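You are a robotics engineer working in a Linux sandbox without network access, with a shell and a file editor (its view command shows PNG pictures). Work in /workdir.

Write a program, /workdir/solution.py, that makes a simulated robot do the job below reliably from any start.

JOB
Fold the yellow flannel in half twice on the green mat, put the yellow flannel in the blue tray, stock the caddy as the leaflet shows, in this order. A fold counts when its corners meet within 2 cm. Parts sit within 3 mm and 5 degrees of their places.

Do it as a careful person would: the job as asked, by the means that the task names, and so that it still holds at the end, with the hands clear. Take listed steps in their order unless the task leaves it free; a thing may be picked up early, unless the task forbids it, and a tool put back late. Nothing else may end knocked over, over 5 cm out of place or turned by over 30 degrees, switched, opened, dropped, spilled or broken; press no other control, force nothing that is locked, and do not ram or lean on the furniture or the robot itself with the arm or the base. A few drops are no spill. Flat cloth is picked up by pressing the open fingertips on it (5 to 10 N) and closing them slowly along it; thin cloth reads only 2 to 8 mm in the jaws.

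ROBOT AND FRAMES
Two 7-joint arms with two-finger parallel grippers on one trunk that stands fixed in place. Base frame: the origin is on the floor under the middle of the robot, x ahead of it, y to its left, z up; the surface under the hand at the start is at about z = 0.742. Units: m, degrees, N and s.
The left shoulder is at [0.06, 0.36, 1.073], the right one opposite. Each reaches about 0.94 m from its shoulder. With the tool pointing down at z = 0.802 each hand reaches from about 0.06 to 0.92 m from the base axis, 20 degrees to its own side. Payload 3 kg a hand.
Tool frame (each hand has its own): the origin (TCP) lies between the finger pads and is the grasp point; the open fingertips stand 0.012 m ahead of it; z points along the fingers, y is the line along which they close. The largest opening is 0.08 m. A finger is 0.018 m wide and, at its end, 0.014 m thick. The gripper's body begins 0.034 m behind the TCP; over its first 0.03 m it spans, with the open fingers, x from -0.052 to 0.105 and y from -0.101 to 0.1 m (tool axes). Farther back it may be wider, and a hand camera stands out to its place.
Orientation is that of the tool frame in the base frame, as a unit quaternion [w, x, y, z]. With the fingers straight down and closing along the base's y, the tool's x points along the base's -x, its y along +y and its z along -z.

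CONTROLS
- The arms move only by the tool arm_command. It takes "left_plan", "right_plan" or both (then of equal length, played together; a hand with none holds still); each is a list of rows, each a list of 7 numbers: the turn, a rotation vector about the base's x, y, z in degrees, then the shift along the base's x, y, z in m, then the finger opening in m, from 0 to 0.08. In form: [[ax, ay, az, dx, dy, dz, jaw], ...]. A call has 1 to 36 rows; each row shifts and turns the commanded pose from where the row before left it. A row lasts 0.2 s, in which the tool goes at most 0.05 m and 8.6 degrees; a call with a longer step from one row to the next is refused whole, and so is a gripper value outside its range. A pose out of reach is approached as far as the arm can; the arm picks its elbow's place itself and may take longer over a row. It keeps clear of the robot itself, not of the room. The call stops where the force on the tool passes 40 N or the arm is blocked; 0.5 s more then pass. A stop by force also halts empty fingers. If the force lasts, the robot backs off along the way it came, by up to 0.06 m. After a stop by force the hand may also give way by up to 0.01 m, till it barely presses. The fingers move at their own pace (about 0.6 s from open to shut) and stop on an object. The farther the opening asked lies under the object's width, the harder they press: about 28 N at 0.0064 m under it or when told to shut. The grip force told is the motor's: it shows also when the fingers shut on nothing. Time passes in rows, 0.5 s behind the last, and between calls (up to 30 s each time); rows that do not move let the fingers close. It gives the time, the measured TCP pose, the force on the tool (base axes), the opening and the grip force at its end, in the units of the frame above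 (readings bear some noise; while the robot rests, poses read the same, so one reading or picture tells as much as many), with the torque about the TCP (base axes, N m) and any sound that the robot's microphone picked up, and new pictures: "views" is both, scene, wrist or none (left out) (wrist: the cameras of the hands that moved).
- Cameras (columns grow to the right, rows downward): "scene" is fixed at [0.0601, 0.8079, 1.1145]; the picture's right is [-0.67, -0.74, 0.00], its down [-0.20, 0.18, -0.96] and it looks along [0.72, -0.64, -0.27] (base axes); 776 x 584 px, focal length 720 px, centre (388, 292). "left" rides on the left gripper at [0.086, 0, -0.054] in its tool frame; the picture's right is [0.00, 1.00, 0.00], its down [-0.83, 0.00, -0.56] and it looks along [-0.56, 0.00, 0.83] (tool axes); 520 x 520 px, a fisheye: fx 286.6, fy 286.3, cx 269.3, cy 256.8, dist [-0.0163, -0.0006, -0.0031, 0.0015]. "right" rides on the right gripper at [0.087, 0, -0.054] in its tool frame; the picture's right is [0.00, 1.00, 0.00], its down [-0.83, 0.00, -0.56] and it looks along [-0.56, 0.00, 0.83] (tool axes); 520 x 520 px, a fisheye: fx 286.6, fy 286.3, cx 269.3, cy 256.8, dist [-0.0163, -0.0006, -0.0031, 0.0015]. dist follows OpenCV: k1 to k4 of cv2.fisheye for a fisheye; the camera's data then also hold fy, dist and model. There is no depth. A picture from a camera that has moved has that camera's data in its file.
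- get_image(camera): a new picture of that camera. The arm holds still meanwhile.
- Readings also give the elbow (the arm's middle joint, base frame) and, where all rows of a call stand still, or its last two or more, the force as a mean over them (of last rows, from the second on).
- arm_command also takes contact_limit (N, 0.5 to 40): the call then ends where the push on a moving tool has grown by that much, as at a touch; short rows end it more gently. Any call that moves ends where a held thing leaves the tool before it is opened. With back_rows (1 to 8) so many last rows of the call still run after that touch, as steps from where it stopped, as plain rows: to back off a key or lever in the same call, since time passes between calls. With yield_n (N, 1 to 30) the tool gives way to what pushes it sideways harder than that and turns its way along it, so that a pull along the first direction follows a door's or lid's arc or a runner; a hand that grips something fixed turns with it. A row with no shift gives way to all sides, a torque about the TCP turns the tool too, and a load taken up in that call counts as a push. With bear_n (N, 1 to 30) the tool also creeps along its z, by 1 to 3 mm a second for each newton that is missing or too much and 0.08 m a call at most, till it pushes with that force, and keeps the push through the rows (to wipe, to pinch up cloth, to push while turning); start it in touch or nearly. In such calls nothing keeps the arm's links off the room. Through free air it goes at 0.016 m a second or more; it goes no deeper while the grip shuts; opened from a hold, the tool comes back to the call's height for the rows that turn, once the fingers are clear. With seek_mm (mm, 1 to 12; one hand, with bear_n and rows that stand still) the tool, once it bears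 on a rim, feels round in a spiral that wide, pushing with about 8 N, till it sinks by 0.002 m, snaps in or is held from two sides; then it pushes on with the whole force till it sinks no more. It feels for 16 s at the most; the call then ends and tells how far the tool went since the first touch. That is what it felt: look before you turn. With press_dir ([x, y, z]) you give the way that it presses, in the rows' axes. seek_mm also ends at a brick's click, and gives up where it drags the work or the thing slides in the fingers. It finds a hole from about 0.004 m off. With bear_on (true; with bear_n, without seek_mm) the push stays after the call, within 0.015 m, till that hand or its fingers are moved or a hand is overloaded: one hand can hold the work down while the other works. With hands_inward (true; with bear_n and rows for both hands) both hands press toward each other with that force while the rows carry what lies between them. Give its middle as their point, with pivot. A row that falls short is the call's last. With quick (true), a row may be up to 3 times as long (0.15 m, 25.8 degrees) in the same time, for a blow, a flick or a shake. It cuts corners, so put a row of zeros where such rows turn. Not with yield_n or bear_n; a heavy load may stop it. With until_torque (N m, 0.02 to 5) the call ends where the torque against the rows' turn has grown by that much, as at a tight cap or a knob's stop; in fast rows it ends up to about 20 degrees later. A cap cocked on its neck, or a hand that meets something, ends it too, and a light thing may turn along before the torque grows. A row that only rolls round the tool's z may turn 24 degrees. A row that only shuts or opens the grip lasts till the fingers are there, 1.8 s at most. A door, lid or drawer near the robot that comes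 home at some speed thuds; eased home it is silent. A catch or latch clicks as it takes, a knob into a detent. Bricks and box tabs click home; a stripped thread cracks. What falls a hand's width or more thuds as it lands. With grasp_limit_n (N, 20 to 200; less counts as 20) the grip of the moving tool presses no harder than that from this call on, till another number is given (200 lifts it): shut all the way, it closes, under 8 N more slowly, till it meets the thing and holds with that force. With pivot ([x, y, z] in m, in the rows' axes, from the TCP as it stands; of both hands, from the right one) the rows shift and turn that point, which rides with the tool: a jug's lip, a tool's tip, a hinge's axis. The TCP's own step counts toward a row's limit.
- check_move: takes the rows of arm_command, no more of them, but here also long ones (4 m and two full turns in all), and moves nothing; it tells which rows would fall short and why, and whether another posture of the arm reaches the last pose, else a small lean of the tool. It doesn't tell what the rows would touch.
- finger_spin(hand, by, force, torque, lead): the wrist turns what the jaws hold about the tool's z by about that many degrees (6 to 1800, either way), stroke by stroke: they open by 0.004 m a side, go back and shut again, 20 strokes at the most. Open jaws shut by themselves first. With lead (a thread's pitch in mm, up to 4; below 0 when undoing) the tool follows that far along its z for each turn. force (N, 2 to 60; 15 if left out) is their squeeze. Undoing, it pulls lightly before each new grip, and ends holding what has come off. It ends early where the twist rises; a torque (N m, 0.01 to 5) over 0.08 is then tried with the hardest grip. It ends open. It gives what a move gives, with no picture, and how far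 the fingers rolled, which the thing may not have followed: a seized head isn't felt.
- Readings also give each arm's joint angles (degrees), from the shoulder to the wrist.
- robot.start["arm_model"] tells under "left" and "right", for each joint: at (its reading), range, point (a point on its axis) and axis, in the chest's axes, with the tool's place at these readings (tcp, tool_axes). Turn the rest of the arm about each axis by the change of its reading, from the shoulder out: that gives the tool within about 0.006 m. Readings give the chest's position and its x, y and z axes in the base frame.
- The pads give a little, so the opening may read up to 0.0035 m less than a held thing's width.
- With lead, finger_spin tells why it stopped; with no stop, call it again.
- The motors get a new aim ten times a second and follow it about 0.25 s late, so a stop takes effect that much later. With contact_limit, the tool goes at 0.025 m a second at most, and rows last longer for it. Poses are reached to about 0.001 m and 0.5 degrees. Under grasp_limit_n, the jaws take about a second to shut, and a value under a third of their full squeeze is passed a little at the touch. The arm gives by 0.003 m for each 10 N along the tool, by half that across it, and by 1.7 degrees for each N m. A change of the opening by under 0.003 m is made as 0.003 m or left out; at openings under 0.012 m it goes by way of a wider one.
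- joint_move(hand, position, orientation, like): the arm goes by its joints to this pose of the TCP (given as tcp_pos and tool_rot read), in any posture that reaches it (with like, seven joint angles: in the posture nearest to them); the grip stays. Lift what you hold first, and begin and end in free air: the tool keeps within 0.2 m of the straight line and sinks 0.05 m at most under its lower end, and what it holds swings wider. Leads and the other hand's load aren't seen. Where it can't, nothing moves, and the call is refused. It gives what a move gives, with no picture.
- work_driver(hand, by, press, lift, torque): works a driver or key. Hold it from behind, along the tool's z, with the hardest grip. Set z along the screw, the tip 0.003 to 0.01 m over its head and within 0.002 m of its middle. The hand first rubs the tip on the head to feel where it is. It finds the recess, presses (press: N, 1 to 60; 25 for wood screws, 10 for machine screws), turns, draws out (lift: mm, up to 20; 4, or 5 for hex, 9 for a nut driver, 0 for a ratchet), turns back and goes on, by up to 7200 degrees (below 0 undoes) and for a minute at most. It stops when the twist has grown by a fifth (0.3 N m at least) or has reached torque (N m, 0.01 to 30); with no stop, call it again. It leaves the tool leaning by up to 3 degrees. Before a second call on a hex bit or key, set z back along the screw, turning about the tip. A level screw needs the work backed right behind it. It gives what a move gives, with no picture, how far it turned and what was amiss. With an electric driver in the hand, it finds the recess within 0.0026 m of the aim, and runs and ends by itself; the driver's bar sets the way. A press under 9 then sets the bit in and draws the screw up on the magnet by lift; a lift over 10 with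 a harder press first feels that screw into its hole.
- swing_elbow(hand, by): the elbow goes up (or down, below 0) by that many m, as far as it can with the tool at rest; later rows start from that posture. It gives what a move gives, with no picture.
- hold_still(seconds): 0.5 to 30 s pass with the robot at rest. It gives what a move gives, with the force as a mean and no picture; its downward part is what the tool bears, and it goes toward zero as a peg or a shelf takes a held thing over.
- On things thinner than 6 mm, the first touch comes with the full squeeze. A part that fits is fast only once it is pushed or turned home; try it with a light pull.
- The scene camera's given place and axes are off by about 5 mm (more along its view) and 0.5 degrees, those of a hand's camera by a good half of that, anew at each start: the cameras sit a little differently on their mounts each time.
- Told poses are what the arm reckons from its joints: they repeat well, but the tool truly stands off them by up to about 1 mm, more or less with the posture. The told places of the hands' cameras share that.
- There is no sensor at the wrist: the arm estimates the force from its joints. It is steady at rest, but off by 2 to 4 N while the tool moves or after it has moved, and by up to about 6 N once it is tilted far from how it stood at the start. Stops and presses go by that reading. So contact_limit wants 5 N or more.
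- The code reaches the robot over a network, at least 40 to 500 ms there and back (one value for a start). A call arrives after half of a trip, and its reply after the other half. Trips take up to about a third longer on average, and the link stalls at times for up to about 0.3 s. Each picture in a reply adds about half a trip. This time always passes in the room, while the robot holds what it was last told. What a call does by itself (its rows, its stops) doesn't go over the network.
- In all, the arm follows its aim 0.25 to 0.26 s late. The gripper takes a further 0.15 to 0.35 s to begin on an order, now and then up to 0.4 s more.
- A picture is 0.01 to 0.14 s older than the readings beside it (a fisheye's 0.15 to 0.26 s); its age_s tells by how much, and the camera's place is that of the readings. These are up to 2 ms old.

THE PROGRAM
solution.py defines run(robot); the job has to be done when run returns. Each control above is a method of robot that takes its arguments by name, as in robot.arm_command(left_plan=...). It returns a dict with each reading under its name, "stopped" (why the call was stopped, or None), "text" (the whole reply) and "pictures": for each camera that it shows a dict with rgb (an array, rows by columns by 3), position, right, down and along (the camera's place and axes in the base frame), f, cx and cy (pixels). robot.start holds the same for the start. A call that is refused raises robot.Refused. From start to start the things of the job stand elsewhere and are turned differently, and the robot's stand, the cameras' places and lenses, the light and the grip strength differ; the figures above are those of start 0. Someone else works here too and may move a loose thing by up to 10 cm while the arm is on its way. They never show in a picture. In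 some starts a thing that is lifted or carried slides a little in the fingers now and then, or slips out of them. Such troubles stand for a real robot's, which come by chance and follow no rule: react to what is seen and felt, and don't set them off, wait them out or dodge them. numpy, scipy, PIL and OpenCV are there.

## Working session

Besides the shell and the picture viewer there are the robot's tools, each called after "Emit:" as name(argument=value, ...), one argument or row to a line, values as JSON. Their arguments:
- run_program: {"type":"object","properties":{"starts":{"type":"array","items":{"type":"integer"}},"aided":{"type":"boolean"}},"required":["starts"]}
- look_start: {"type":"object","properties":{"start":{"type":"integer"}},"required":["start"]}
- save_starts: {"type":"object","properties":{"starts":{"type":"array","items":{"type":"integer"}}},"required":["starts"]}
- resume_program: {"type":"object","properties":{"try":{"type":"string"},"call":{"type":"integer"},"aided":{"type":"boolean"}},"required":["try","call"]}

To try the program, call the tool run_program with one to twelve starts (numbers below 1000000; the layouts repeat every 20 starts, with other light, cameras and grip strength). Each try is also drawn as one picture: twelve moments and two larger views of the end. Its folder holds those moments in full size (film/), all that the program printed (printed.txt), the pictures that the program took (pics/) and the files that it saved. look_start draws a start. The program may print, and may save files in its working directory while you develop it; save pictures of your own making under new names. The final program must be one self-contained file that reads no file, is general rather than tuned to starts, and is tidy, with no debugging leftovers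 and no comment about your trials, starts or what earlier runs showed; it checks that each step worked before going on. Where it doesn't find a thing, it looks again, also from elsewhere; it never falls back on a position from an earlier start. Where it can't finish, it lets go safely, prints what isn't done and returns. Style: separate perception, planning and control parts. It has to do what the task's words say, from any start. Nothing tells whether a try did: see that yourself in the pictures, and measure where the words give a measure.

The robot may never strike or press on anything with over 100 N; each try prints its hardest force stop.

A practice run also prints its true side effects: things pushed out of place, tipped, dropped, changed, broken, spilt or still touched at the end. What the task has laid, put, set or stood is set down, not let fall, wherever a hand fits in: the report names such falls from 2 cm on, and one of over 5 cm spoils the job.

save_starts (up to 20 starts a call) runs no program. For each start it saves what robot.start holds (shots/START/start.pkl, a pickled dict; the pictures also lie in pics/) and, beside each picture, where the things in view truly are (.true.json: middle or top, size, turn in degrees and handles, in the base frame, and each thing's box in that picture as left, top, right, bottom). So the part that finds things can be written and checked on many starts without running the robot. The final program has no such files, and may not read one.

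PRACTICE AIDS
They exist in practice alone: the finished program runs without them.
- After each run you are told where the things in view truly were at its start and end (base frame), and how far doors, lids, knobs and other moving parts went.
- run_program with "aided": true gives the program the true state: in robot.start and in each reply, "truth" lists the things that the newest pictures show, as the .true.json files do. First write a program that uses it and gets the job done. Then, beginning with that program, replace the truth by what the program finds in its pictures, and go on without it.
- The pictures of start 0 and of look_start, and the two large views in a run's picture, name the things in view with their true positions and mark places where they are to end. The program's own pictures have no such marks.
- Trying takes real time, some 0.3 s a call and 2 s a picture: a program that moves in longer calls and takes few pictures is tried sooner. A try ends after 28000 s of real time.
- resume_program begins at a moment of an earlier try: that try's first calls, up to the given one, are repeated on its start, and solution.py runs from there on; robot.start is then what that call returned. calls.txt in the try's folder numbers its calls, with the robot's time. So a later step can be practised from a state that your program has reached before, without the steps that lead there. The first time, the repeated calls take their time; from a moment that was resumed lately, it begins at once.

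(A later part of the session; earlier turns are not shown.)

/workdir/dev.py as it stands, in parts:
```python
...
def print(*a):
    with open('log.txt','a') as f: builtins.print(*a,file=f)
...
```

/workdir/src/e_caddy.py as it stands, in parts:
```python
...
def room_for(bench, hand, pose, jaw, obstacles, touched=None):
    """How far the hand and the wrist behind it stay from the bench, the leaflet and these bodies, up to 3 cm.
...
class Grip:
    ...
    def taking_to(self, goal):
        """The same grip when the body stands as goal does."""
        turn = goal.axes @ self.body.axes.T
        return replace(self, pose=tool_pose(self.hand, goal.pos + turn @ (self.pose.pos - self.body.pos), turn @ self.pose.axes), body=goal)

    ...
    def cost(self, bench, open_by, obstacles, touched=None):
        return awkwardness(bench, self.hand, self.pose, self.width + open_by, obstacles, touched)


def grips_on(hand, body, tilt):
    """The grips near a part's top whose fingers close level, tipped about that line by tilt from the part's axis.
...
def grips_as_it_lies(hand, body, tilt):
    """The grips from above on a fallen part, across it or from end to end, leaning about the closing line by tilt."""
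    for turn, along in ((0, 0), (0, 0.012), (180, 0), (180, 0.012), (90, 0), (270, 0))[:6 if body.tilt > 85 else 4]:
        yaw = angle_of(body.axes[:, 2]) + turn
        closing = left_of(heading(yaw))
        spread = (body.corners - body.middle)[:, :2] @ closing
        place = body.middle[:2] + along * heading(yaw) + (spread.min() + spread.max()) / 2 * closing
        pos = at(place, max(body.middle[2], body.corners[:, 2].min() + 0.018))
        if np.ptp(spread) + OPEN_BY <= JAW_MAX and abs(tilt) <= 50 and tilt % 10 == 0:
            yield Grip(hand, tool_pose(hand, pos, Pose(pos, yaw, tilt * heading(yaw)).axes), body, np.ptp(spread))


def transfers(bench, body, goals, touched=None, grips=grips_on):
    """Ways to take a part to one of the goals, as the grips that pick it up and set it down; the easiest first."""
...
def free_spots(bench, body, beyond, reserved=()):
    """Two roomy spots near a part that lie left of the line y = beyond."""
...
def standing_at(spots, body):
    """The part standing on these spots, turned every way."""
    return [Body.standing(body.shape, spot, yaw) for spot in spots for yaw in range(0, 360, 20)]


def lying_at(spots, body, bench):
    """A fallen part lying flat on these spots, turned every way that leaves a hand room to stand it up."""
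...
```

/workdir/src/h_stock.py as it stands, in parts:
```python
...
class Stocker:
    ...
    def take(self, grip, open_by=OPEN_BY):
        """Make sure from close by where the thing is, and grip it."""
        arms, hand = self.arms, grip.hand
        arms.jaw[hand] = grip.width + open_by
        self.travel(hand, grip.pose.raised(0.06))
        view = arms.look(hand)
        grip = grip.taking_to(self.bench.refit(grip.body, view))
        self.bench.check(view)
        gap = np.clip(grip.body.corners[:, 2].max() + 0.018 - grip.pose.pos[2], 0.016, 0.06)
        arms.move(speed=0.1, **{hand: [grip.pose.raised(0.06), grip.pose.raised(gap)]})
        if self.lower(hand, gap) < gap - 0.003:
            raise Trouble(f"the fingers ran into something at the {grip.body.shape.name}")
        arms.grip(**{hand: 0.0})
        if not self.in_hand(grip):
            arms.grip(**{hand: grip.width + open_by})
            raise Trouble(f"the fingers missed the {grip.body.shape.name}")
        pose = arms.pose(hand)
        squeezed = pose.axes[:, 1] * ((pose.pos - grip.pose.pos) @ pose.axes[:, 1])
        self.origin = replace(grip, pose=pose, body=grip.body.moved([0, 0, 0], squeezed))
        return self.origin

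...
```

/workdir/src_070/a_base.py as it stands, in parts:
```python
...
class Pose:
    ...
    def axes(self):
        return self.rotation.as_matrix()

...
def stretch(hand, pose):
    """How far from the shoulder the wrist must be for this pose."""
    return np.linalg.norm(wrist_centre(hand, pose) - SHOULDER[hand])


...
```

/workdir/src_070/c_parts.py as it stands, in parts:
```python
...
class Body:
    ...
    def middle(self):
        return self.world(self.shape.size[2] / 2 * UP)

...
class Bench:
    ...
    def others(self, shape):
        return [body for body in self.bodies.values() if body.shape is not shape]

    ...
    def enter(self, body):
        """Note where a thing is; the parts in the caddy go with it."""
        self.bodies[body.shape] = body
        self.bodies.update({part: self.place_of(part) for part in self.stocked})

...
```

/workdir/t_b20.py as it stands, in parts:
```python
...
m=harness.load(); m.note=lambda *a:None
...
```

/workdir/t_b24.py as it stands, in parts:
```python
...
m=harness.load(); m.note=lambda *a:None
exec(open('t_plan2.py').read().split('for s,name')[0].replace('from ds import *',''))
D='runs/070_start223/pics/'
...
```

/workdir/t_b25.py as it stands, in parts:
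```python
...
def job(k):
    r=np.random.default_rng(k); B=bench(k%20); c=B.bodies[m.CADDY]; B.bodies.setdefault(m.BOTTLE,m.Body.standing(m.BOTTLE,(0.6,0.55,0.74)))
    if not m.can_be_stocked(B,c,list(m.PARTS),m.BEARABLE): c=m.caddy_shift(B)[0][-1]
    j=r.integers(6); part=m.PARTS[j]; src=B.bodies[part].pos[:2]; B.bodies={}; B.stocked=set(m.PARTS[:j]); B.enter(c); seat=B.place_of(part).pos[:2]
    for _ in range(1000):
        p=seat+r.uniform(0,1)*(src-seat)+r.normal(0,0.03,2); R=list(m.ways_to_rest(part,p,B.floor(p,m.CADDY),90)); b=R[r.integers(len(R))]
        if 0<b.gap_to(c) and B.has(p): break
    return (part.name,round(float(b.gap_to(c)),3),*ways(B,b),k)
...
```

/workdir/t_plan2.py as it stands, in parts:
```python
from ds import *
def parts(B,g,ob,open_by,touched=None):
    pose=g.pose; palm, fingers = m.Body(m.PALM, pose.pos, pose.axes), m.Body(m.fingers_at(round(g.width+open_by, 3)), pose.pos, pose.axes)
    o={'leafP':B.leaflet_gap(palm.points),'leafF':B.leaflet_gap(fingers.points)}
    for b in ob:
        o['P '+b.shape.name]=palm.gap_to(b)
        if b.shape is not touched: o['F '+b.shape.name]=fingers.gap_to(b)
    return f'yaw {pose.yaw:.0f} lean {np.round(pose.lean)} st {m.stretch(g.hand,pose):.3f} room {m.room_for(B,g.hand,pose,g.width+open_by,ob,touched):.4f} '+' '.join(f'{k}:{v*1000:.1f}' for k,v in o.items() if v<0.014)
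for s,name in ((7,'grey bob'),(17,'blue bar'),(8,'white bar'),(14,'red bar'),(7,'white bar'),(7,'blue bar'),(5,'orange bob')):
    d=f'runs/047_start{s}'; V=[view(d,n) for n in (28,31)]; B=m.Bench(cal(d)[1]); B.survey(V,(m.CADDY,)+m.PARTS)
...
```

```bash
cd /workdir; sed -i 's/if np.ptp(spread) + OPEN_BY <= JAW_MAX and/if np.ptp(spread) < JAW_MAX - 0.011 and/' src/e_caddy.py
sed -i 's/arms.jaw\[hand\] = grip.width + open_by$/arms.jaw[hand] = jaw = min(grip.width + open_by, JAW_MAX)/; s/arms.grip(\*\*{hand: grip.width + open_by})/arms.grip(**{hand: jaw})/' src/h_stock.py; grep -n "jaw" src/h_stock.py
cat > t_b26.py <<'E'
from t_b20 import *
exec(open('t_plan2.py').read().split('for s,name')[0].replace('from ds import *',''))
import t_b25
def dbg(B,b):
    sp=m.free_spots(B,b,B.mat.middle[1]); W=m.transfers(B,b,m.lying_at(sp,b,B),grips=m.grips_as_it_lies)
    print(b.shape.name,b.middle.round(3),b.axes[:,2].round(2),'caddy',B.bodies[m.CADDY].pos.round(3),round(B.bodies[m.CADDY].yaw),len(m.lying_at(sp,b,B)),np.round(sp,2).tolist())
    if W:
        c=W[0][2].body; B.enter(c); ob=B.others(c.shape); print('  laid',c.middle.round(3),c.axes[:,2].round(2)); sp=m.free_spots(B,c,B.mat.middle[1]); print('  spots',np.round(sp,3).tolist())
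        for h in m.HANDS:
            for t in (45,-45):
                for g in m.grips_on(h,c,t):
                    if g.cost(B,m.OPEN_BY,ob)<9:
                        P=[g.taking_to(x) for x in m.standing_at(sp,c)]; q=max(P,key=lambda q:m.room_for(B,h,q.pose,g.width+0.008,ob)-m.stretch(h,q.pose)/100)
                        print('   ',h,t,round(g.cost(B,m.OPEN_BY,ob),2),min(p.cost(B,m.RELEASE_BY,ob) for p in P),parts(B,q,ob,0.008))
    return 'x',0
t_b25.ways=dbg
for k in (30,49,74,114,27,35,113,111): t_b25.job(k)
E
export OMP_NUM_THREADS=1 OPENBLAS_NUM_THREADS=1; python3 t_b26.py
```

```text
32:        self.arms.jaw["left"] = JAW_MAX
47:        self.arms.play({hand: [[0, 0, 0, 0, 0, -depth / count, self.arms.jaw[hand]]] * count}, contact_limit=7)
51:        return self.arms.jaw[grip.hand] == 0 and abs(self.arms.width(grip.hand) - grip.width + 0.001) < 0.0045
65:        arms.jaw[hand] = jaw = min(grip.width + open_by, JAW_MAX)
76:            arms.grip(**{hand: jaw})
grey bob [0.695 0.297 0.755] [ 1.  -0.1  0. ] caddy [0.81  0.316 0.74 ] 110 18 [[0.64, 0.28, 0.74], [0.66, 0.21, 0.74]]
  laid [0.661 0.209 0.755] [ 0.82  0.57 -0.  ]
  spots [[0.661, 0.209, 0.74], [0.661, 0.139, 0.74]]
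    left 45 1.35 inf yaw -30 lean [ 39. -23.] st 0.453 room -0.0068 
grey bob [0.698 0.27  0.755] [0.77 0.64 0.  ] caddy [0.84  0.309 0.74 ] 77 19 [[0.66, 0.29, 0.74], [0.65, 0.22, 0.74]]
  laid [0.65  0.22  0.755] [ 0.18  0.98 -0.  ]
  spots [[0.65, 0.22, 0.74], [0.65, 0.15, 0.74]]
    left 45 1.37 inf yaw -30 lean [ 39. -23.] st 0.441 room -0.0068 
orange bob [0.686 0.283 0.762] [-0.23 -0.97  0.  ] caddy [0.828 0.246 0.74 ] 9 26 [[0.63, 0.35, 0.74], [0.69, 0.4, 0.74]]
  laid [0.691 0.399 0.762] [ 0.12 -0.99 -0.  ]
  spots [[0.691, 0.399, 0.74], [0.641, 0.449, 0.74]]
    left 45 1.33 inf yaw -10 lean [44. -8.] st 0.426 room -0.0098 
grey bob [0.764 0.336 0.755] [0.77 0.64 0.  ] caddy [0.828 0.246 0.74 ] 9 12 [[0.76, 0.41, 0.74], [0.69, 0.4, 0.74]]
  laid [0.761 0.409 0.755] [-0.17  0.99 -0.  ]
  spots [[0.761, 0.409, 0.74], [0.691, 0.409, 0.74]]
    left 45 1.12 inf yaw -10 lean [44. -8.] st 0.465 room -0.0068 
grey bob [0.934 0.231 0.755] [-0.58 -0.82  0.  ] caddy [0.822 0.228 0.74 ] -77 8 [[0.76, 0.43, 0.74], [0.77, 0.01, 0.74]]
grey bob [0.765 0.258 0.755] [0.89 0.45 0.  ] caddy [0.812 0.184 0.74 ] 38 11 [[0.71, 0.32, 0.74], [0.77, 0.37, 0.74]]
  laid [0.709 0.321 0.755] [ 0.05  1.   -0.  ]
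  spots [[0.709, 0.321, 0.74], [0.709, 0.391, 0.74]]
    left 45 1.1 inf yaw -10 lean [44. -8.] st 0.481 room -0.0068 
orange bob [0.894 0.456 0.762] [ 0.93 -0.37  0.  ] caddy [0.833 0.319 0.74 ] -141 13 [[0.76, 0.49, 0.74], [0.76, 0.56, 0.74]]
bottle [0.876 0.41  0.758] [0.2  0.98 0.  ] caddy [0.826 0.254 0.74 ] 81 12 [[0.76, 0.47, 0.74], [0.76, 0.54, 0.74]]
```

```bash
cd /workdir; ls; wc -l src/*.py solution.py; diff -r src src_070 | head -200
```

```text
__pycache__
build.py
cam.py
dev.py
ds.py
harness.py
judge.py
kin.py
lg.sh
mock.py
mont.py
pics
runs
sc.py
shots
show.py
sm.py
solution.py
src
src_048
src_056
src_059
src_061
src_062
src_064
src_068
src_070
st.py
start0
t_b20.py
t_b21.py
t_b22.py
t_b23.py
t_b24.py
t_b25.py
t_b26.py
t_box.py
t_c.py
t_cad.py
t_cal.py
t_cal2.py
t_cal3.py
t_e.py
t_ear.py
t_el.py
t_first.py
t_g1.py
t_gap.py
t_h.py
t_h2.py
t_held.py
t_held2.py
t_j.py
t_k.py
t_k2.py
t_lean.py
t_lean2.py
t_lv.py
t_miss.py
t_mock.py
t_off.py
t_p.py
t_pass.py
t_plan.py
t_plan2.py
t_plan3.py
t_q.py
t_qt.py
t_s.py
t_seq.py
t_sl.py
t_ten.py
t_top.py
t_tq.py
t_v.py
t_x.py
t_z.py
t_zm.py
tm.py
tops.py
two.sh
v
view.py
zoom.py
zv.py
   133 src/a_base.py
   438 src/b_see.py
   492 src/c_parts.py
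   141 src/d_cloth.py
   240 src/e_caddy.py
   154 src/f_arms.py
   408 src/g_fold.py
   301 src/h_stock.py
    45 src/z_run.py
  2297 solution.py
  4649 total
diff -r src/e_caddy.py src_070/e_caddy.py
87,99c87
< def grips_as_it_lies(hand, body, tilt):
<     """The grips from above on a fallen part, across it or from end to end, leaning about the closing line by tilt."""
<     for turn, along in ((0, 0), (0, 0.012), (180, 0), (180, 0.012), (90, 0), (270, 0))[:6 if body.tilt > 85 else 4]:
<         yaw = angle_of(body.axes[:, 2]) + turn
<         closing = left_of(heading(yaw))
<         spread = (body.corners - body.middle)[:, :2] @ closing
<         place = body.middle[:2] + along * heading(yaw) + (spread.min() + spread.max()) / 2 * closing
<         pos = at(place, max(body.middle[2], body.corners[:, 2].min() + 0.018))
<         if np.ptp(spread) < JAW_MAX - 0.011 and abs(tilt) <= 50 and tilt % 10 == 0:
<             yield Grip(hand, tool_pose(hand, pos, Pose(pos, yaw, tilt * heading(yaw)).axes), body, np.ptp(spread))
< 
< 
< def transfers(bench, body, goals, touched=None, grips=grips_on):
---
> def transfers(bench, body, goals, touched=None):
105c93
<         picks = sorted(((grip.cost(bench, OPEN_BY, others), grip) for grip in grips(hand, body, tilt)), key=lambda pick: pick[0])
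---
>         picks = sorted(((grip.cost(bench, OPEN_BY, others), grip) for grip in grips_on(hand, body, tilt)), key=lambda pick: pick[0])
107c95
<             if cost < np.inf and goals:
---
>             if cost < np.inf:
199,200c187,188
< def free_spots(bench, body, beyond, reserved=()):
<     """Two roomy spots near a part that lie left of the line y = beyond."""
---
> def free_stands(bench, body, beyond, reserved=()):
>     """The part standing, turned every way, on roomy spots near it that lie left of the line y = beyond."""
205,220c193,196
<     first = spots[np.argmin(cost)]
<     return [at(spot, bench.floor(spot)) for spot in (first, spots[np.argmin(cost + (np.linalg.norm(spots - first, axis=1) < 0.07))])]
< 
< 
< def standing_at(spots, body):
<     """The part standing on these spots, turned every way."""
<     return [Body.standing(body.shape, spot, yaw) for spot in spots for yaw in range(0, 360, 20)]
< 
< 
< def lying_at(spots, body, bench):
<     """A fallen part lying flat on these spots, turned every way that leaves a hand room to stand it up."""
<     flat = body.moved((90 - body.tilt) * unit(np.cross(UP, body.axes[:, 2])), 0)
<     foot = at(flat.middle, flat.corners[:, 2].min())
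<     rests = [flat.moved([0, 0, yaw], spot - foot) for spot in spots for yaw in range(0, 360, 20)]
<     return [rest for rest in rests if any(grip.cost(bench, OPEN_BY, bench.others(body.shape)) < BEARABLE + 0.3
<                                           for hand in HANDS for tilt in (45, -45) for grip in grips_on(hand, rest, tilt))]
---
>     for _ in range(2):
>         spot = spots[np.argmin(cost)]
>         cost += np.linalg.norm(spots - spot, axis=1) < 0.07
>         yield from (Body.standing(body.shape, at(spot, bench.floor(spot)), yaw) for yaw in range(0, 360, 20))
diff -r src/h_stock.py src_070/h_stock.py
65c65
<         arms.jaw[hand] = jaw = min(grip.width + open_by, JAW_MAX)
---
>         arms.jaw[hand] = grip.width + open_by
76c76
<             arms.grip(**{hand: jaw})
---
>             arms.grip(**{hand: grip.width + open_by})
118,122c118,119
<         """Stand a part on a roomy spot, or lay a fallen one there that cannot be stood up from where it is; says whether there was a way."""
<         bench, spots = self.bench, free_spots(self.bench, body, self.free_from, reserved)
<         way = self.choose(transfers(bench, body, standing_at(spots, body)))
<         if way is None and body.tilt > 45:
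<             way = self.choose(transfers(bench, body, lying_at(spots, body, bench), grips=grips_as_it_lies))
---
>         """Stand a part on a roomy spot; says whether there was a way to."""
>         way = self.choose(transfers(self.bench, body, list(free_stands(self.bench, body, self.free_from, reserved))))
127c124
<             bench.refit(way[1].body, self.arms.look(grip.hand))
---
>             self.bench.refit(way[1].body, self.arms.look(grip.hand))
```

```bash
cd /workdir; cat src/e_caddy.py
```

```text
# ======================================================================================
# Planning: moving the caddy's parts
# ======================================================================================

ROLL_MIDDLE, ROLL_RANGE = {"left": -45.0, "right": 45.0}, 150.0     # the wrist's turn from the shoulder's bearing
GRIP_HEIGHT = {"bottle": 0.056, "orange bob": 0.037, "grey bob": 0.04, "bar": 0.048}
TILTS = sorted(range(-65, 66, 5), key=abs)
OPEN_BY, RELEASE_BY = 0.014, 0.008      # how much wider than a part the fingers stand before and after holding it
WEB_OPEN_BY = 0.01
EASY, BEARABLE = 1.0, 1.25              # limits for a pose's awkwardness
HOLE_DEPTH = CADDY.size[2] - HOLE_FLOOR
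MOST_SLIDE = 0.0165                     # a part that slides farther down leaves the fingertips
CAMERA = np.array([0.086, 0.0, -0.054])     # in the tool frame
FREE_SHIFT, FREE_TURN = 0.047, 28.5         # how far from where it stood the caddy may be left


def twins(body):
    """The poses that look the same as this one, being turned about its own axis."""
    return [body.moved(turn * body.axes[:, 2], 0) for turn in range(0, 360, 10 if body.shape.is_round else 180)]


def tool_pose(hand, pos, axes):
    return Pose.from_rotation(pos, Rotation.from_matrix(axes), bearing(hand, pos) + ROLL_MIDDLE[hand])


def room_for(bench, hand, pose, jaw, obstacles, touched=None):
    """How far the hand and the wrist behind it stay from the bench, the leaflet and these bodies, up to 3 cm.
    The fingers may come close to the touched shape."""
    palm, fingers = Body(PALM, pose.pos, pose.axes), Body(fingers_at(round(jaw, 3)), pose.pos, pose.axes)
    wrist = wrist_centre(hand, pose)
    arm = unit(SHOULDER[hand] - wrist)
    balls = wrist + np.array([[0, 0], [0, 0.06], [0, -0.06], [0.06, 0.05], [0.06, -0.05], [0.13, 0]]) @ [
        arm, unit(np.cross(arm, pose.axes[:, 2]))]
    gaps = [palm.points[:, 2].min() - MAT_Z, balls[:, 2].min() - 0.055 - MAT_Z,
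            bench.leaflet_gap(palm.points), bench.leaflet_gap(fingers.points)]
    for other in obstacles:
        gaps += [palm.gap_to(other), spatial.distance.cdist(balls, other.points).min() - 0.055]
        gaps += [fingers.gap_to(other)] if other.shape is not touched else []
    return min(gaps)


def awkwardness(bench, hand, pose, jaw, obstacles, touched=None):
    """A cost for working in this pose; infinite where the arm does not reach it or has no room."""
    reach, roll = stretch(hand, pose), pose.yaw - bearing(hand, pose.pos)
    if reach > FULL_STRETCH - 0.003 or abs(roll - ROLL_MIDDLE[hand]) > ROLL_RANGE or np.linalg.norm(pose.lean) > 66:
        return np.inf
    room = room_for(bench, hand, pose, jaw, obstacles, touched)
    if room < 0.003:
        return np.inf
    return np.linalg.norm(pose.lean) / 60 + abs(roll) / 400 + 60 * max(0.014 - room, 0) + 40 * max(reach - 0.69, 0)


@dataclass(frozen=True, eq=False)
class Grip:
    """A hand on a body, and the body's width between the fingers."""
    hand: str
    pose: Pose
    body: Body
    width: float

    def taking_to(self, goal):
        """The same grip when the body stands as goal does."""
        turn = goal.axes @ self.body.axes.T
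        return replace(self, pose=tool_pose(self.hand, goal.pos + turn @ (self.pose.pos - self.body.pos), turn @ self.pose.axes), body=goal)

    def with_hand_at(self, pose):
        """The same grip when the hand has moved."""
        turn = pose.axes @ self.pose.axes.T
        return replace(self, pose=pose, body=Body(self.body.shape, pose.pos + turn @ (self.body.pos - self.pose.pos), turn @ self.body.axes))

    def cost(self, bench, open_by, obstacles, touched=None):
        return awkwardness(bench, self.hand, self.pose, self.width + open_by, obstacles, touched)


def grips_on(hand, body, tilt):
    """The grips near a part's top whose fingers close level, tipped about that line by tilt from the part's axis.
    Those that are tipped far stay a little short of the axis, which adds to the arm's reach."""
    height, lowest = GRIP_HEIGHT.get(body.shape.name, GRIP_HEIGHT["bar"]), body.corners[:, 2].min() + 0.018
    ends = [body] if body.shape.is_round or body.tilt < 45 else [body, body.moved(180 * body.axes[:, 0], 0)]
    for end, turn in itertools.product(ends, range(0, 360, 10 if body.shape.is_round else 90)):
        short = np.sign(tilt) * (abs(tilt) > 35) * (0.006 if body.shape.is_round or turn % 180 else 0.011)
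        pos, axes = end.world(at(-short * heading(turn), height + 0.004 * (abs(tilt) > 35))), end.axes @ Pose(UP, turn, tilt * heading(turn)).axes
        if abs(axes[2, 1]) < 0.13 and axes[2, 2] < -0.4:
            yield Grip(hand, tool_pose(hand, at(pos, max(pos[2], lowest)), axes), end, body.shape.size[0 if turn % 180 == 90 else 1])


def grips_as_it_lies(hand, body, tilt):
    """The grips from above on a fallen part, across it or from end to end, leaning about the closing line by tilt."""
    for turn, along in ((0, 0), (0, 0.012), (180, 0), (180, 0.012), (90, 0), (270, 0))[:6 if body.tilt > 85 else 4]:
        yaw = angle_of(body.axes[:, 2]) + turn
        closing = left_of(heading(yaw))
        spread = (body.corners - body.middle)[:, :2] @ closing
        place = body.middle[:2] + along * heading(yaw) + (spread.min() + spread.max()) / 2 * closing
        pos = at(place, max(body.middle[2], body.corners[:, 2].min() + 0.018))
        if np.ptp(spread) < JAW_MAX - 0.011 and abs(tilt) <= 50 and tilt % 10 == 0:
            yield Grip(hand, tool_pose(hand, pos, Pose(pos, yaw, tilt * heading(yaw)).axes), body, np.ptp(spread))


def transfers(bench, body, goals, touched=None, grips=grips_on):
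    """Ways to take a part to one of the goals, as the grips that pick it up and set it down; the easiest first."""
    others, found = bench.others(body.shape), []
    for hand, tilt in itertools.product(HANDS, TILTS):
        if found and body.tilt < 45 and abs(tilt) / 30 > min(way[0] for way in found) + 0.3:
            continue
        picks = sorted(((grip.cost(bench, OPEN_BY, others), grip) for grip in grips(hand, body, tilt)), key=lambda pick: pick[0])
        for cost, pick in picks[:1] if body.shape.is_round and body.tilt < 45 else picks:
            if cost < np.inf and goals:
                places = [pick.taking_to(goal) for goal in goals]
                found.append(min(((cost + place.cost(bench, RELEASE_BY, others, touched), pick, place) for place in places),
                                 key=lambda way: way[0]))
    return [way for way in sorted(found, key=lambda way: way[0]) if way[0] < np.inf]


def can_be_seated(bench, part, caddy, obstacles, limit):
    """Whether some grip puts the part in its place at a cost under the limit."""
    return any(grip.cost(bench, RELEASE_BY, obstacles, CADDY) < limit for tilt in TILTS if abs(tilt) / 60 < limit
               for hand in HANDS for grip in grips_on(hand, seated(part, caddy), tilt))


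def can_be_stocked(bench, caddy, parts, limit):
    """Whether the hands could put these parts in, one after the other, if the caddy stood so."""
    return all(can_be_seated(bench, part, caddy, [caddy] + [seated(other, caddy) for other in PARTS if other not in parts[k:]], limit)
               for k, part in reversed(list(enumerate(parts))))


def hard_to_seat(bench):
    """The loose parts that could not go straight to their places with ease when their turn comes."""
    trial = copy.copy(bench)
    trial.bodies = dict(bench.bodies)
    for body in bench.loose():
        seat = bench.place_of(body.shape)
        ways = transfers(trial, body, twins(seat), CADDY) if body.tilt < 20 else []
        if not ways or ways[0][0] > 2:
            yield body
        trial.bodies[body.shape] = seat


def hover_for(bench, place):
    """How far over its seat a held part is lined up: clear of the caddy, and where nothing hides it from the camera."""
    for hover in np.arange(HOLE_DEPTH + MOST_SLIDE, 0.1, 0.008):
        eye = place.pose.raised(hover).pos + place.pose.axes @ CAMERA
        if not any(other.hides(eye, place.body.points + (hover - 0.008) * UP).any() for other in bench.others(place.body.shape)):
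            break
    return hover


def caddy_grips(hand, caddy):
    """Grips on the wood between two holes, with a fingertip in each."""
    webs = (((0.0, -0.0115), 0.0257, 0), ((-0.0371, 0.022), 0.0328, 90), ((0.0387, 0.022), 0.0363, 90),
            ((-0.033, -0.036), 0.0288, 90), ((0.033, -0.036), 0.0288, 90))
    for (place, width, across), flip, tilt in itertools.product(webs, (0, 180), range(-45, 46, 5)):
        way = np.sign(tilt) * heading(across + flip)
        own = Pose(at(place - min(abs(tilt) / 10000, 0.002) * way, CADDY.size[2] + 0.001), across + flip, abs(tilt) * way)
        tips = Body(fingers_at(round(width + WEB_OPEN_BY, 3)), own.pos, own.axes).points
        if all(max(cv2.pointPolygonTest(1000 * hole.astype(np.float32), 1000 * tip[:2], True) for hole in CADDY.holes) > 1.5
               for tip in tips[tips[:, 2] < CADDY.size[2] + 0.001]):
            yield Grip(hand, tool_pose(hand, caddy.world(own.pos), caddy.axes @ own.axes), caddy, width)


def caddy_shift(bench):
    """The least shift that lets the hands reach all empty places in the caddy, as its stages and the parts in their way."""
    caddy, loose = bench.bodies[CADDY], bench.loose()
    home, ways = bearing("left", caddy.pos) + 180, []
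    for far, aside, turn in itertools.product((0.025, 0.045, 0.07, 0.1, 0.14), (0, -40, 40, -80, 80), (0, -27, 27, -60, 60)):
        stages = [caddy.moved([0, 0, share * turn], at(share * far * heading(home + aside), 0)) for share in np.linspace(0.2, 1, 5)]
        if all(bench.leaflet_gap(stage.points) > min(bench.leaflet_gap(caddy.points), 0.01) - 0.002 for stage in stages):
            blocking = [body for body in loose if min(body.gap_to(stage) for stage in stages) < 0.012]
            ways.append((far + abs(turn) / 1200 + abs(aside) / 8000 + 0.05 * len(blocking), stages, blocking))
    for _, stages, blocking in sorted(ways, key=lambda way: way[0]):
        if can_be_stocked(bench, stages[-1], [body.shape for body in loose], EASY):
            return stages, blocking
    raise Trouble("the caddy's places are out of reach")


def astray(body, home):
    """How far a body is from where it stood, as a share of how far it may be."""
    return max(np.linalg.norm((body.pos - home.pos)[:2]) / FREE_SHIFT, abs(wrap(body.yaw - home.yaw)) / FREE_TURN)


def caddy_between(caddy, home, share):
    """The caddy this share of the way to where it stood."""
    return caddy.moved(share * wrap(home.yaw - caddy.yaw) * UP, share * at(home.pos - caddy.pos, 0))


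def slides_back(bench, home):
    """Ways to slide the stocked caddy most of the way home by one of its bars, as the grips at both ends; the easiest first."""
    caddy, ways = bench.bodies[CADDY], []
    for rest, part in itertools.product((0.5, 0.8), LEAFLET_STEPS[1]):
        stages = [caddy_between(caddy, home, share) for share in np.linspace(1 - rest / astray(caddy, home), 0, 3)]
        around = [[stage] + [seated(other, stage) for other in PARTS if other is not part] for stage in stages]
        for hand, tilt in itertools.product(HANDS, TILTS):
            for grip in grips_on(hand, bench.place_of(part), tilt):
                grips = [grip.taking_to(seated(part, stage)) for stage in stages]
                cost = max(moved.cost(bench, WEB_OPEN_BY, others, CADDY) for moved, others in zip(grips, around))
                ways.append((cost + 2 * rest, grip, grips[0]))
    return sorted((way for way in ways if way[0] < np.inf), key=lambda way: way[0])


def free_spots(bench, body, beyond, reserved=()):
    """Two roomy spots near a part that lie left of the line y = beyond."""
    spots = np.moveaxis(np.mgrid[bench.low[0] + 0.09:0.77:0.01, beyond:bench.high[1] - 0.09:0.01], 0, -1).reshape(-1, 2)
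    taken = np.concatenate([other.points[:, :2] for other in [*bench.others(body.shape), *reserved]])
    cost = (10 * np.maximum(0.11 - spatial.distance.cdist(spots, taken).min(1), 0) + np.linalg.norm(spots - body.middle[:2], axis=1)
            + (np.abs(bench.mat.outside_by(spots)) < 0.035))
    first = spots[np.argmin(cost)]
    return [at(spot, bench.floor(spot)) for spot in (first, spots[np.argmin(cost + (np.linalg.norm(spots - first, axis=1) < 0.07))])]


def standing_at(spots, body):
    """The part standing on these spots, turned every way."""
    return [Body.standing(body.shape, spot, yaw) for spot in spots for yaw in range(0, 360, 20)]


def lying_at(spots, body, bench):
    """A fallen part lying flat on these spots, turned every way that leaves a hand room to stand it up."""
    flat = body.moved((90 - body.tilt) * unit(np.cross(UP, body.axes[:, 2])), 0)
    foot = at(flat.middle, flat.corners[:, 2].min())
    rests = [flat.moved([0, 0, yaw], spot - foot) for spot in spots for yaw in range(0, 360, 20)]
    return [rest for rest in rests if any(grip.cost(bench, OPEN_BY, bench.others(body.shape)) < BEARABLE + 0.3
                                          for hand in HANDS for tilt in (45, -45) for grip in grips_on(hand, rest, tilt))]


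def crossing(start, goal, height):
    """A path that rises, crosses at this height and comes down."""
    return [start.raised(height - start.pos[2]), goal.raised(height - goal.pos[2]), goal]


def carrying_path(bench, grip, goal):
    """The lowest crossing on which neither the hand nor the part in it comes near anything."""
    others, least = bench.others(grip.body.shape), max(grip.pose.pos[2] + 0.015, goal.pos[2])
    count = int(np.linalg.norm(goal.pos - grip.pose.pos) / 0.012 + abs(goal.yaw - grip.pose.yaw) / 6) + 5
    for height in np.arange(least, least + 0.13, 0.01):
        path = crossing(grip.pose, goal, height)
        grips = (grip.with_hand_at(path[0].blend(path[1], share)) for share in np.linspace(0, 1, count))
        if all(room_for(bench, grip.hand, moving.pose, grip.width, others, CADDY) > 0.012
               and moving.body.points[:, 2].min() > MAT_Z + 0.01
               and all(moving.body.gap_to(other) > 0.014 for other in others) for moving in grips):
            break
    return path
```

```bash
cd /workdir; cat src/h_stock.py
```

```text
# ======================================================================================
# Control: the caddy
# ======================================================================================

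LOOKOUTS = [(0.6, 0.4, 1.06, 0), (0.68, 0.3, 1.0, 0), (0.72, 0.5, 0.98, -50), (0.62, 0.1, 1.02, 0), (0.74, 0.25, 0.98, -110),
            (0.76, 0.35, 0.96, 60)]     # for the left hand: x, aside of the mat's middle, z and yaw


class Stocker:
    """Moves the caddy and its parts."""

    def __init__(self, arms, mat):
        self.arms, self.bench = arms, Bench(mat)
        self.origin = None      # the grip with which the thing in hand was picked up
        self.free_from = None   # the y from which on parts may be stood aside
        self.stood_aside = []
        self.home = None        # the caddy as it stood before it was shifted

    # ---- moving empty hands and looking

    def travel(self, hand, goal):
        """Take an empty hand somewhere, once the other is out of its way."""
        hindrance = self.arms.park("left" if hand == "right" else "right")
        if hindrance:
            raise Trouble(hindrance)
        self.arms.move(**{hand: self.arms.way_to(hand, goal)})

    def survey(self):
        """Find the caddy and all parts anew, from more and more sides until all show."""
        bench, missing, views = self.bench, [CADDY, *PARTS], []
        self.arms.jaw["left"] = JAW_MAX
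        for x, aside, z, yaw in LOOKOUTS + LOOKOUTS[:2]:
            self.travel("left", reaching("left", (x, bench.mat.middle[1] + aside, z), yaw))
            views.append(self.arms.look("left"))
            if len(views) > 1:
                missing = bench.survey(views[-2:], missing, bench.SURE if len(views) < len(LOOKOUTS) else bench.LIKELY)
                if not missing:
                    return
        raise Trouble(f"the {missing[0].name} is nowhere to be seen")

    # ---- taking and setting down

    def lower(self, hand, depth):
        """Go straight down by depth at most, until something is touched; returns how far the hand went."""
        start, count = self.arms.pose(hand).pos[2], int(np.ceil(depth / 0.004))
        self.arms.play({hand: [[0, 0, 0, 0, 0, -depth / count, self.arms.jaw[hand]]] * count}, contact_limit=7)
        return start - self.arms.pose(hand).pos[2]

    def in_hand(self, grip):
        return self.arms.jaw[grip.hand] == 0 and abs(self.arms.width(grip.hand) - grip.width + 0.001) < 0.0045

    def choose(self, ways):
        """The first of some (cost, pick, place) that the arm can follow."""
        for _, pick, place in ways[:12]:
            if self.arms.possible(**{pick.hand: self.arms.way_to(pick.hand, pick.pose)
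                                     + crossing(pick.pose, place.pose, max(pick.pose.pos[2], place.pose.pos[2]) + 0.06)}):
                note("chose", _, pick.hand, pick.pose.yaw, pick.pose.lean, place.pose.yaw, place.pose.lean)
                return pick, place
        return None

    def take(self, grip, open_by=OPEN_BY):
        """Make sure from close by where the thing is, and grip it."""
        arms, hand = self.arms, grip.hand
        arms.jaw[hand] = jaw = min(grip.width + open_by, JAW_MAX)
        self.travel(hand, grip.pose.raised(0.06))
        view = arms.look(hand)
        grip = grip.taking_to(self.bench.refit(grip.body, view))
        self.bench.check(view)
        gap = np.clip(grip.body.corners[:, 2].max() + 0.018 - grip.pose.pos[2], 0.016, 0.06)
        arms.move(speed=0.1, **{hand: [grip.pose.raised(0.06), grip.pose.raised(gap)]})
        if self.lower(hand, gap) < gap - 0.003:
            raise Trouble(f"the fingers ran into something at the {grip.body.shape.name}")
        arms.grip(**{hand: 0.0})
        if not self.in_hand(grip):
            arms.grip(**{hand: jaw})
            raise Trouble(f"the fingers missed the {grip.body.shape.name}")
        pose = arms.pose(hand)
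        squeezed = pose.axes[:, 1] * ((pose.pos - grip.pose.pos) @ pose.axes[:, 1])
        self.origin = replace(grip, pose=pose, body=grip.body.moved([0, 0, 0], squeezed))
        return self.origin

    def carry(self, grip, goal):
        """Take the held part to where the hand has the pose goal."""
        hand = grip.hand
        self.arms.move(speed=0.13, **{hand: carrying_path(self.bench, grip.with_hand_at(self.arms.pose(hand)), goal)})
        if not self.in_hand(grip):
            raise Trouble(f"the {grip.body.shape.name} slipped out of the fingers")
        return grip.with_hand_at(self.arms.pose(hand))

    def release(self, grip):
        """Ease off, open the fingers and draw them up."""
        arms, hand = self.arms, grip.hand
        arms.play({hand: [[0, 0, 0, 0, 0, 0.0005, 0.0], [0] * 6 + [grip.width + RELEASE_BY]]})
        self.origin = None
        arms.move(speed=0.1, **{hand: arms.pose(hand).raised(0.06)})

    def set_down(self, grip, place):
        """Carry the held part to a free place and stand it there."""
        self.carry(grip, place.pose.raised(0.02))
        self.lower(grip.hand, 0.026)
        self.release(grip)
        self.bench.enter(place.body)

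    def put_back(self):
        """After a mishap: set down what the hand still holds where it came from."""
        grip = self.origin
        if grip is not None and self.in_hand(grip):
            try:
                return self.set_down(grip, grip) if grip.body.shape is not CADDY else self.release(grip)
            except Trouble:
                if self.in_hand(grip):
                    self.lower(grip.hand, 0.14)
                    self.release(grip)
        self.origin = None

    def stand_aside(self, body, reserved=()):
        """Stand a part on a roomy spot, or lay a fallen one there that cannot be stood up from where it is; says whether there was a way."""
        bench, spots = self.bench, free_spots(self.bench, body, self.free_from, reserved)
        way = self.choose(transfers(bench, body, standing_at(spots, body)))
        if way is None and body.tilt > 45:
            way = self.choose(transfers(bench, body, lying_at(spots, body, bench), grips=grips_as_it_lies))
        note("STAGE aside", body.shape.name, way is not None)
        if way is not None:
            grip = self.take(way[0])
            self.set_down(grip, grip.taking_to(way[1].body))
            bench.refit(way[1].body, self.arms.look(grip.hand))
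        return way is not None

    # ---- the caddy

    def line_up(self, grip, hover):
        """See the held part and its hole in one picture, and move the hand until the one hangs over the other."""
        arms, bench, hand, part = self.arms, self.bench, grip.hand, grip.body.shape
        for _ in range(4):
            view, grip = arms.look(hand), grip.with_hand_at(arms.pose(hand))
            held, share = bench.see_held(grip.body, grip.pose, view)
            note("held", part.name, share, (held.middle - grip.body.middle) @ grip.pose.axes, held.tilt)
            if share < 0.4:
                raise Trouble(f"the {part.name} does not show between the fingers")
            bench.refit(bench.bodies[CADDY], view, held)
            seat, seen = bench.place_of(part), replace(grip, body=held)
            turn = (0 if part.is_round else wrap(seat.yaw - held.yaw, 180)) * UP
            if held.tilt > 3:
                grip, turn = seen, turn + held.tilt * unit(np.cross(held.axes[:, 2], UP))
            shift = seat.pos + hover * UP - held.pos
            note("off", shift, turn)
            if np.linalg.norm(shift[:2]) < 0.0006 and np.linalg.norm(turn) < 1:
                break
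            goal = seen.taking_to(held.moved(turn, shift, held.pos)).pose
            if room_for(bench, hand, goal.raised(-hover), grip.width, bench.others(part), CADDY) < 0:
                raise Trouble(f"the {part.name} has turned too far in the fingers")
            arms.move(speed=0.04, **{hand: goal})

    def insert(self, grip, place):
        """Put the held part into its hole. It may have slid down in the fingers, but by less than the hole is deep."""
        arms, bench, hand, part = self.arms, self.bench, grip.hand, grip.body.shape
        hover, slide = hover_for(bench, place), 0.0
        grip = self.carry(grip, place.pose.raised(hover))

        def short_by():
            return grip.with_hand_at(arms.pose(hand)).body.pos[2] - bench.place_of(part).pos[2]

        for feel in (False, False, True):
            self.line_up(replace(grip, body=grip.body.moved([0, 0, 0], -slide * UP)), hover)
            self.lower(hand, short_by() + 0.006)
            if feel and short_by() > MOST_SLIDE:
                arms.play({hand: [[0] * 7] * 10}, bear_n=9, seek_mm=4, press_dir=DOWN)
                self.lower(hand, max(short_by(), 0) + 0.006)
            note("STAGE sank", part.name, short_by(), hover)
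            if short_by() < MOST_SLIDE:
                break
            slide = np.clip(short_by() - HOLE_DEPTH, 0, MOST_SLIDE)
            arms.move(speed=0.04, **{hand: arms.pose(hand).raised(hover - HOLE_DEPTH)})
        else:
            raise Trouble(f"the {part.name} does not go into its hole")
        self.release(grip)
        view = arms.look(hand)
        bench.refit(bench.bodies[CADDY], view, bench.place_of(part))
        if not bench.note_seated(part, [view]):
            raise Trouble(f"the {part.name} does not show in its place")

    def draw_caddy_near(self):
        """Shift the caddy just so far that the hands reach all its places."""
        arms, bench = self.arms, self.bench
        stages, blocking = caddy_shift(bench)
        note("STAGE shift", stages[-1].pos - bench.bodies[CADDY].pos, stages[-1].yaw - bench.bodies[CADDY].yaw, len(blocking))
        for body in blocking:
            if not self.stand_aside(body, stages):
                raise Trouble(f"the {body.shape.name} is in the caddy's way")
        picks = [(grip.cost(bench, WEB_OPEN_BY, bench.bodies.values(), CADDY) + 8 * np.linalg.norm((grip.pose.pos - grip.body.pos)[:2]), grip)
                 for grip in caddy_grips("left", bench.bodies[CADDY])]
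        ways = [(cost + max(grip.taking_to(stage).cost(bench, WEB_OPEN_BY, bench.loose()) for stage in stages), grip, grip.taking_to(stages[-1]))
                for cost, grip in picks if cost < np.inf]
        way = self.choose(sorted((way for way in ways if way[0] < np.inf), key=lambda way: way[0]))
        if way is None:
            return self.make_room(bench.bodies[CADDY], stages)
        grip = self.take(way[0], WEB_OPEN_BY)
        self.home = self.home or bench.bodies[CADDY]
        arms.move(speed=0.05, left=[grip.pose.raised(0.012), grip.taking_to(stages[-1]).pose.raised(0.012)])
        self.lower("left", 0.016)
        self.release(grip)
        bench.enter(stages[-1])
        self.survey()

    def slide_caddy_back(self):
        """Hold a seated bar as a handle and slide the caddy toward where it stood; a snag ends the slide."""
        arms, bench = self.arms, self.bench
        way = self.choose(slides_back(bench, self.home))
        if way is None:
            raise Trouble("the hands find no hold on the caddy")
        grip = self.take(way[0], WEB_OPEN_BY)
        self.origin = None
        try:
            arms.play(arms.rows_along({grip.hand: [grip.taking_to(way[1].body).pose]}, 0.04), contact_limit=15)
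            bench.enter(replace(grip, body=bench.bodies[CADDY]).with_hand_at(arms.pose(grip.hand)).body)
        finally:
            self.release(grip)

    def make_room(self, around, reserved=()):
        """Stand the loose part aside that is nearest to a body and has not been yet."""
        for body in sorted(self.bench.loose(), key=lambda body: np.linalg.norm(body.middle - around.middle)):
            if self.try_aside(body, reserved):
                return
        self.stood_aside.clear()
        raise Trouble(f"the hands find no room at the {around.shape.name}")

    def try_aside(self, body, reserved=()):
        """Stand a part aside unless it stands aside already; says whether that was done."""
        if body.shape in self.stood_aside and body.tilt < 20:
            return False
        done = self.stand_aside(body, reserved)
        self.stood_aside += [body.shape] * done
        return done

    def stock_next(self):
        """One step toward the stocked caddy."""
        bench = self.bench
        body, caddy = bench.loose()[0], bench.bodies[CADDY]
        if not can_be_stocked(bench, caddy, [loose.shape for loose in bench.loose()], BEARABLE):
            return self.draw_caddy_near()
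        for awkward in hard_to_seat(bench):
            if self.try_aside(awkward):
                return
        seat = bench.place_of(body.shape)
        way = self.choose(transfers(bench, body, twins(seat), CADDY)) if body.tilt < 20 else None
        if way is not None:
            grip = self.take(way[0])
            self.insert(grip, grip.taking_to(way[1].body))
        else:
            self.make_room(body if can_be_seated(bench, body.shape, caddy, bench.others(body.shape), BEARABLE + 0.2) else seat)

    def work(self, step, done):
        """Repeat a step until a fresh survey shows that all is done; after a mishap, survey again."""
        fresh, mishaps = False, 0
        for _ in range(40):
            try:
                if not fresh:
                    self.survey()
                if done():
                    return
                step()
                fresh = not done()
            except Trouble as trouble:
                note("mishap", trouble)
                self.put_back()
                fresh, mishaps = False, mishaps + 1
                if mishaps > 8:
                    raise
        raise Trouble("the parts do not stay where they are put")

    def near_mat(self):
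        """The parts that the left hand could brush while it works on the flannel; the taller, the farther out."""
        return [body for body in self.bench.loose()
                if body.middle[1] - self.bench.mat.middle[1] < 0.17 + 1.3 * np.ptp(body.corners[:, 2])]

    def clear_next(self):
        body = self.near_mat()[0]
        if not self.stand_aside(body):
            self.make_room(body)

    def clear_mat(self):
        self.free_from, self.stood_aside = self.bench.mat.middle[1] + 0.32, []
        self.work(self.clear_next, lambda: not self.near_mat())

    def stock(self):
        self.free_from, self.stood_aside = self.bench.mat.middle[1], []
        self.work(self.stock_next, lambda: not self.bench.loose())

    def caddy_is_home(self):
        return self.home is None or astray(self.bench.bodies[CADDY], self.home) < 1

    def return_caddy(self):
        """Slide the caddy back if it had to be shifted far, and see each time that it is still stocked."""
        for _ in range(3):
            if not self.caddy_is_home():
                with contextlib.suppress(Trouble):
                    self.slide_caddy_back()
                self.stock()
        if not self.caddy_is_home():
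            raise Trouble("the caddy does not slide back")
```

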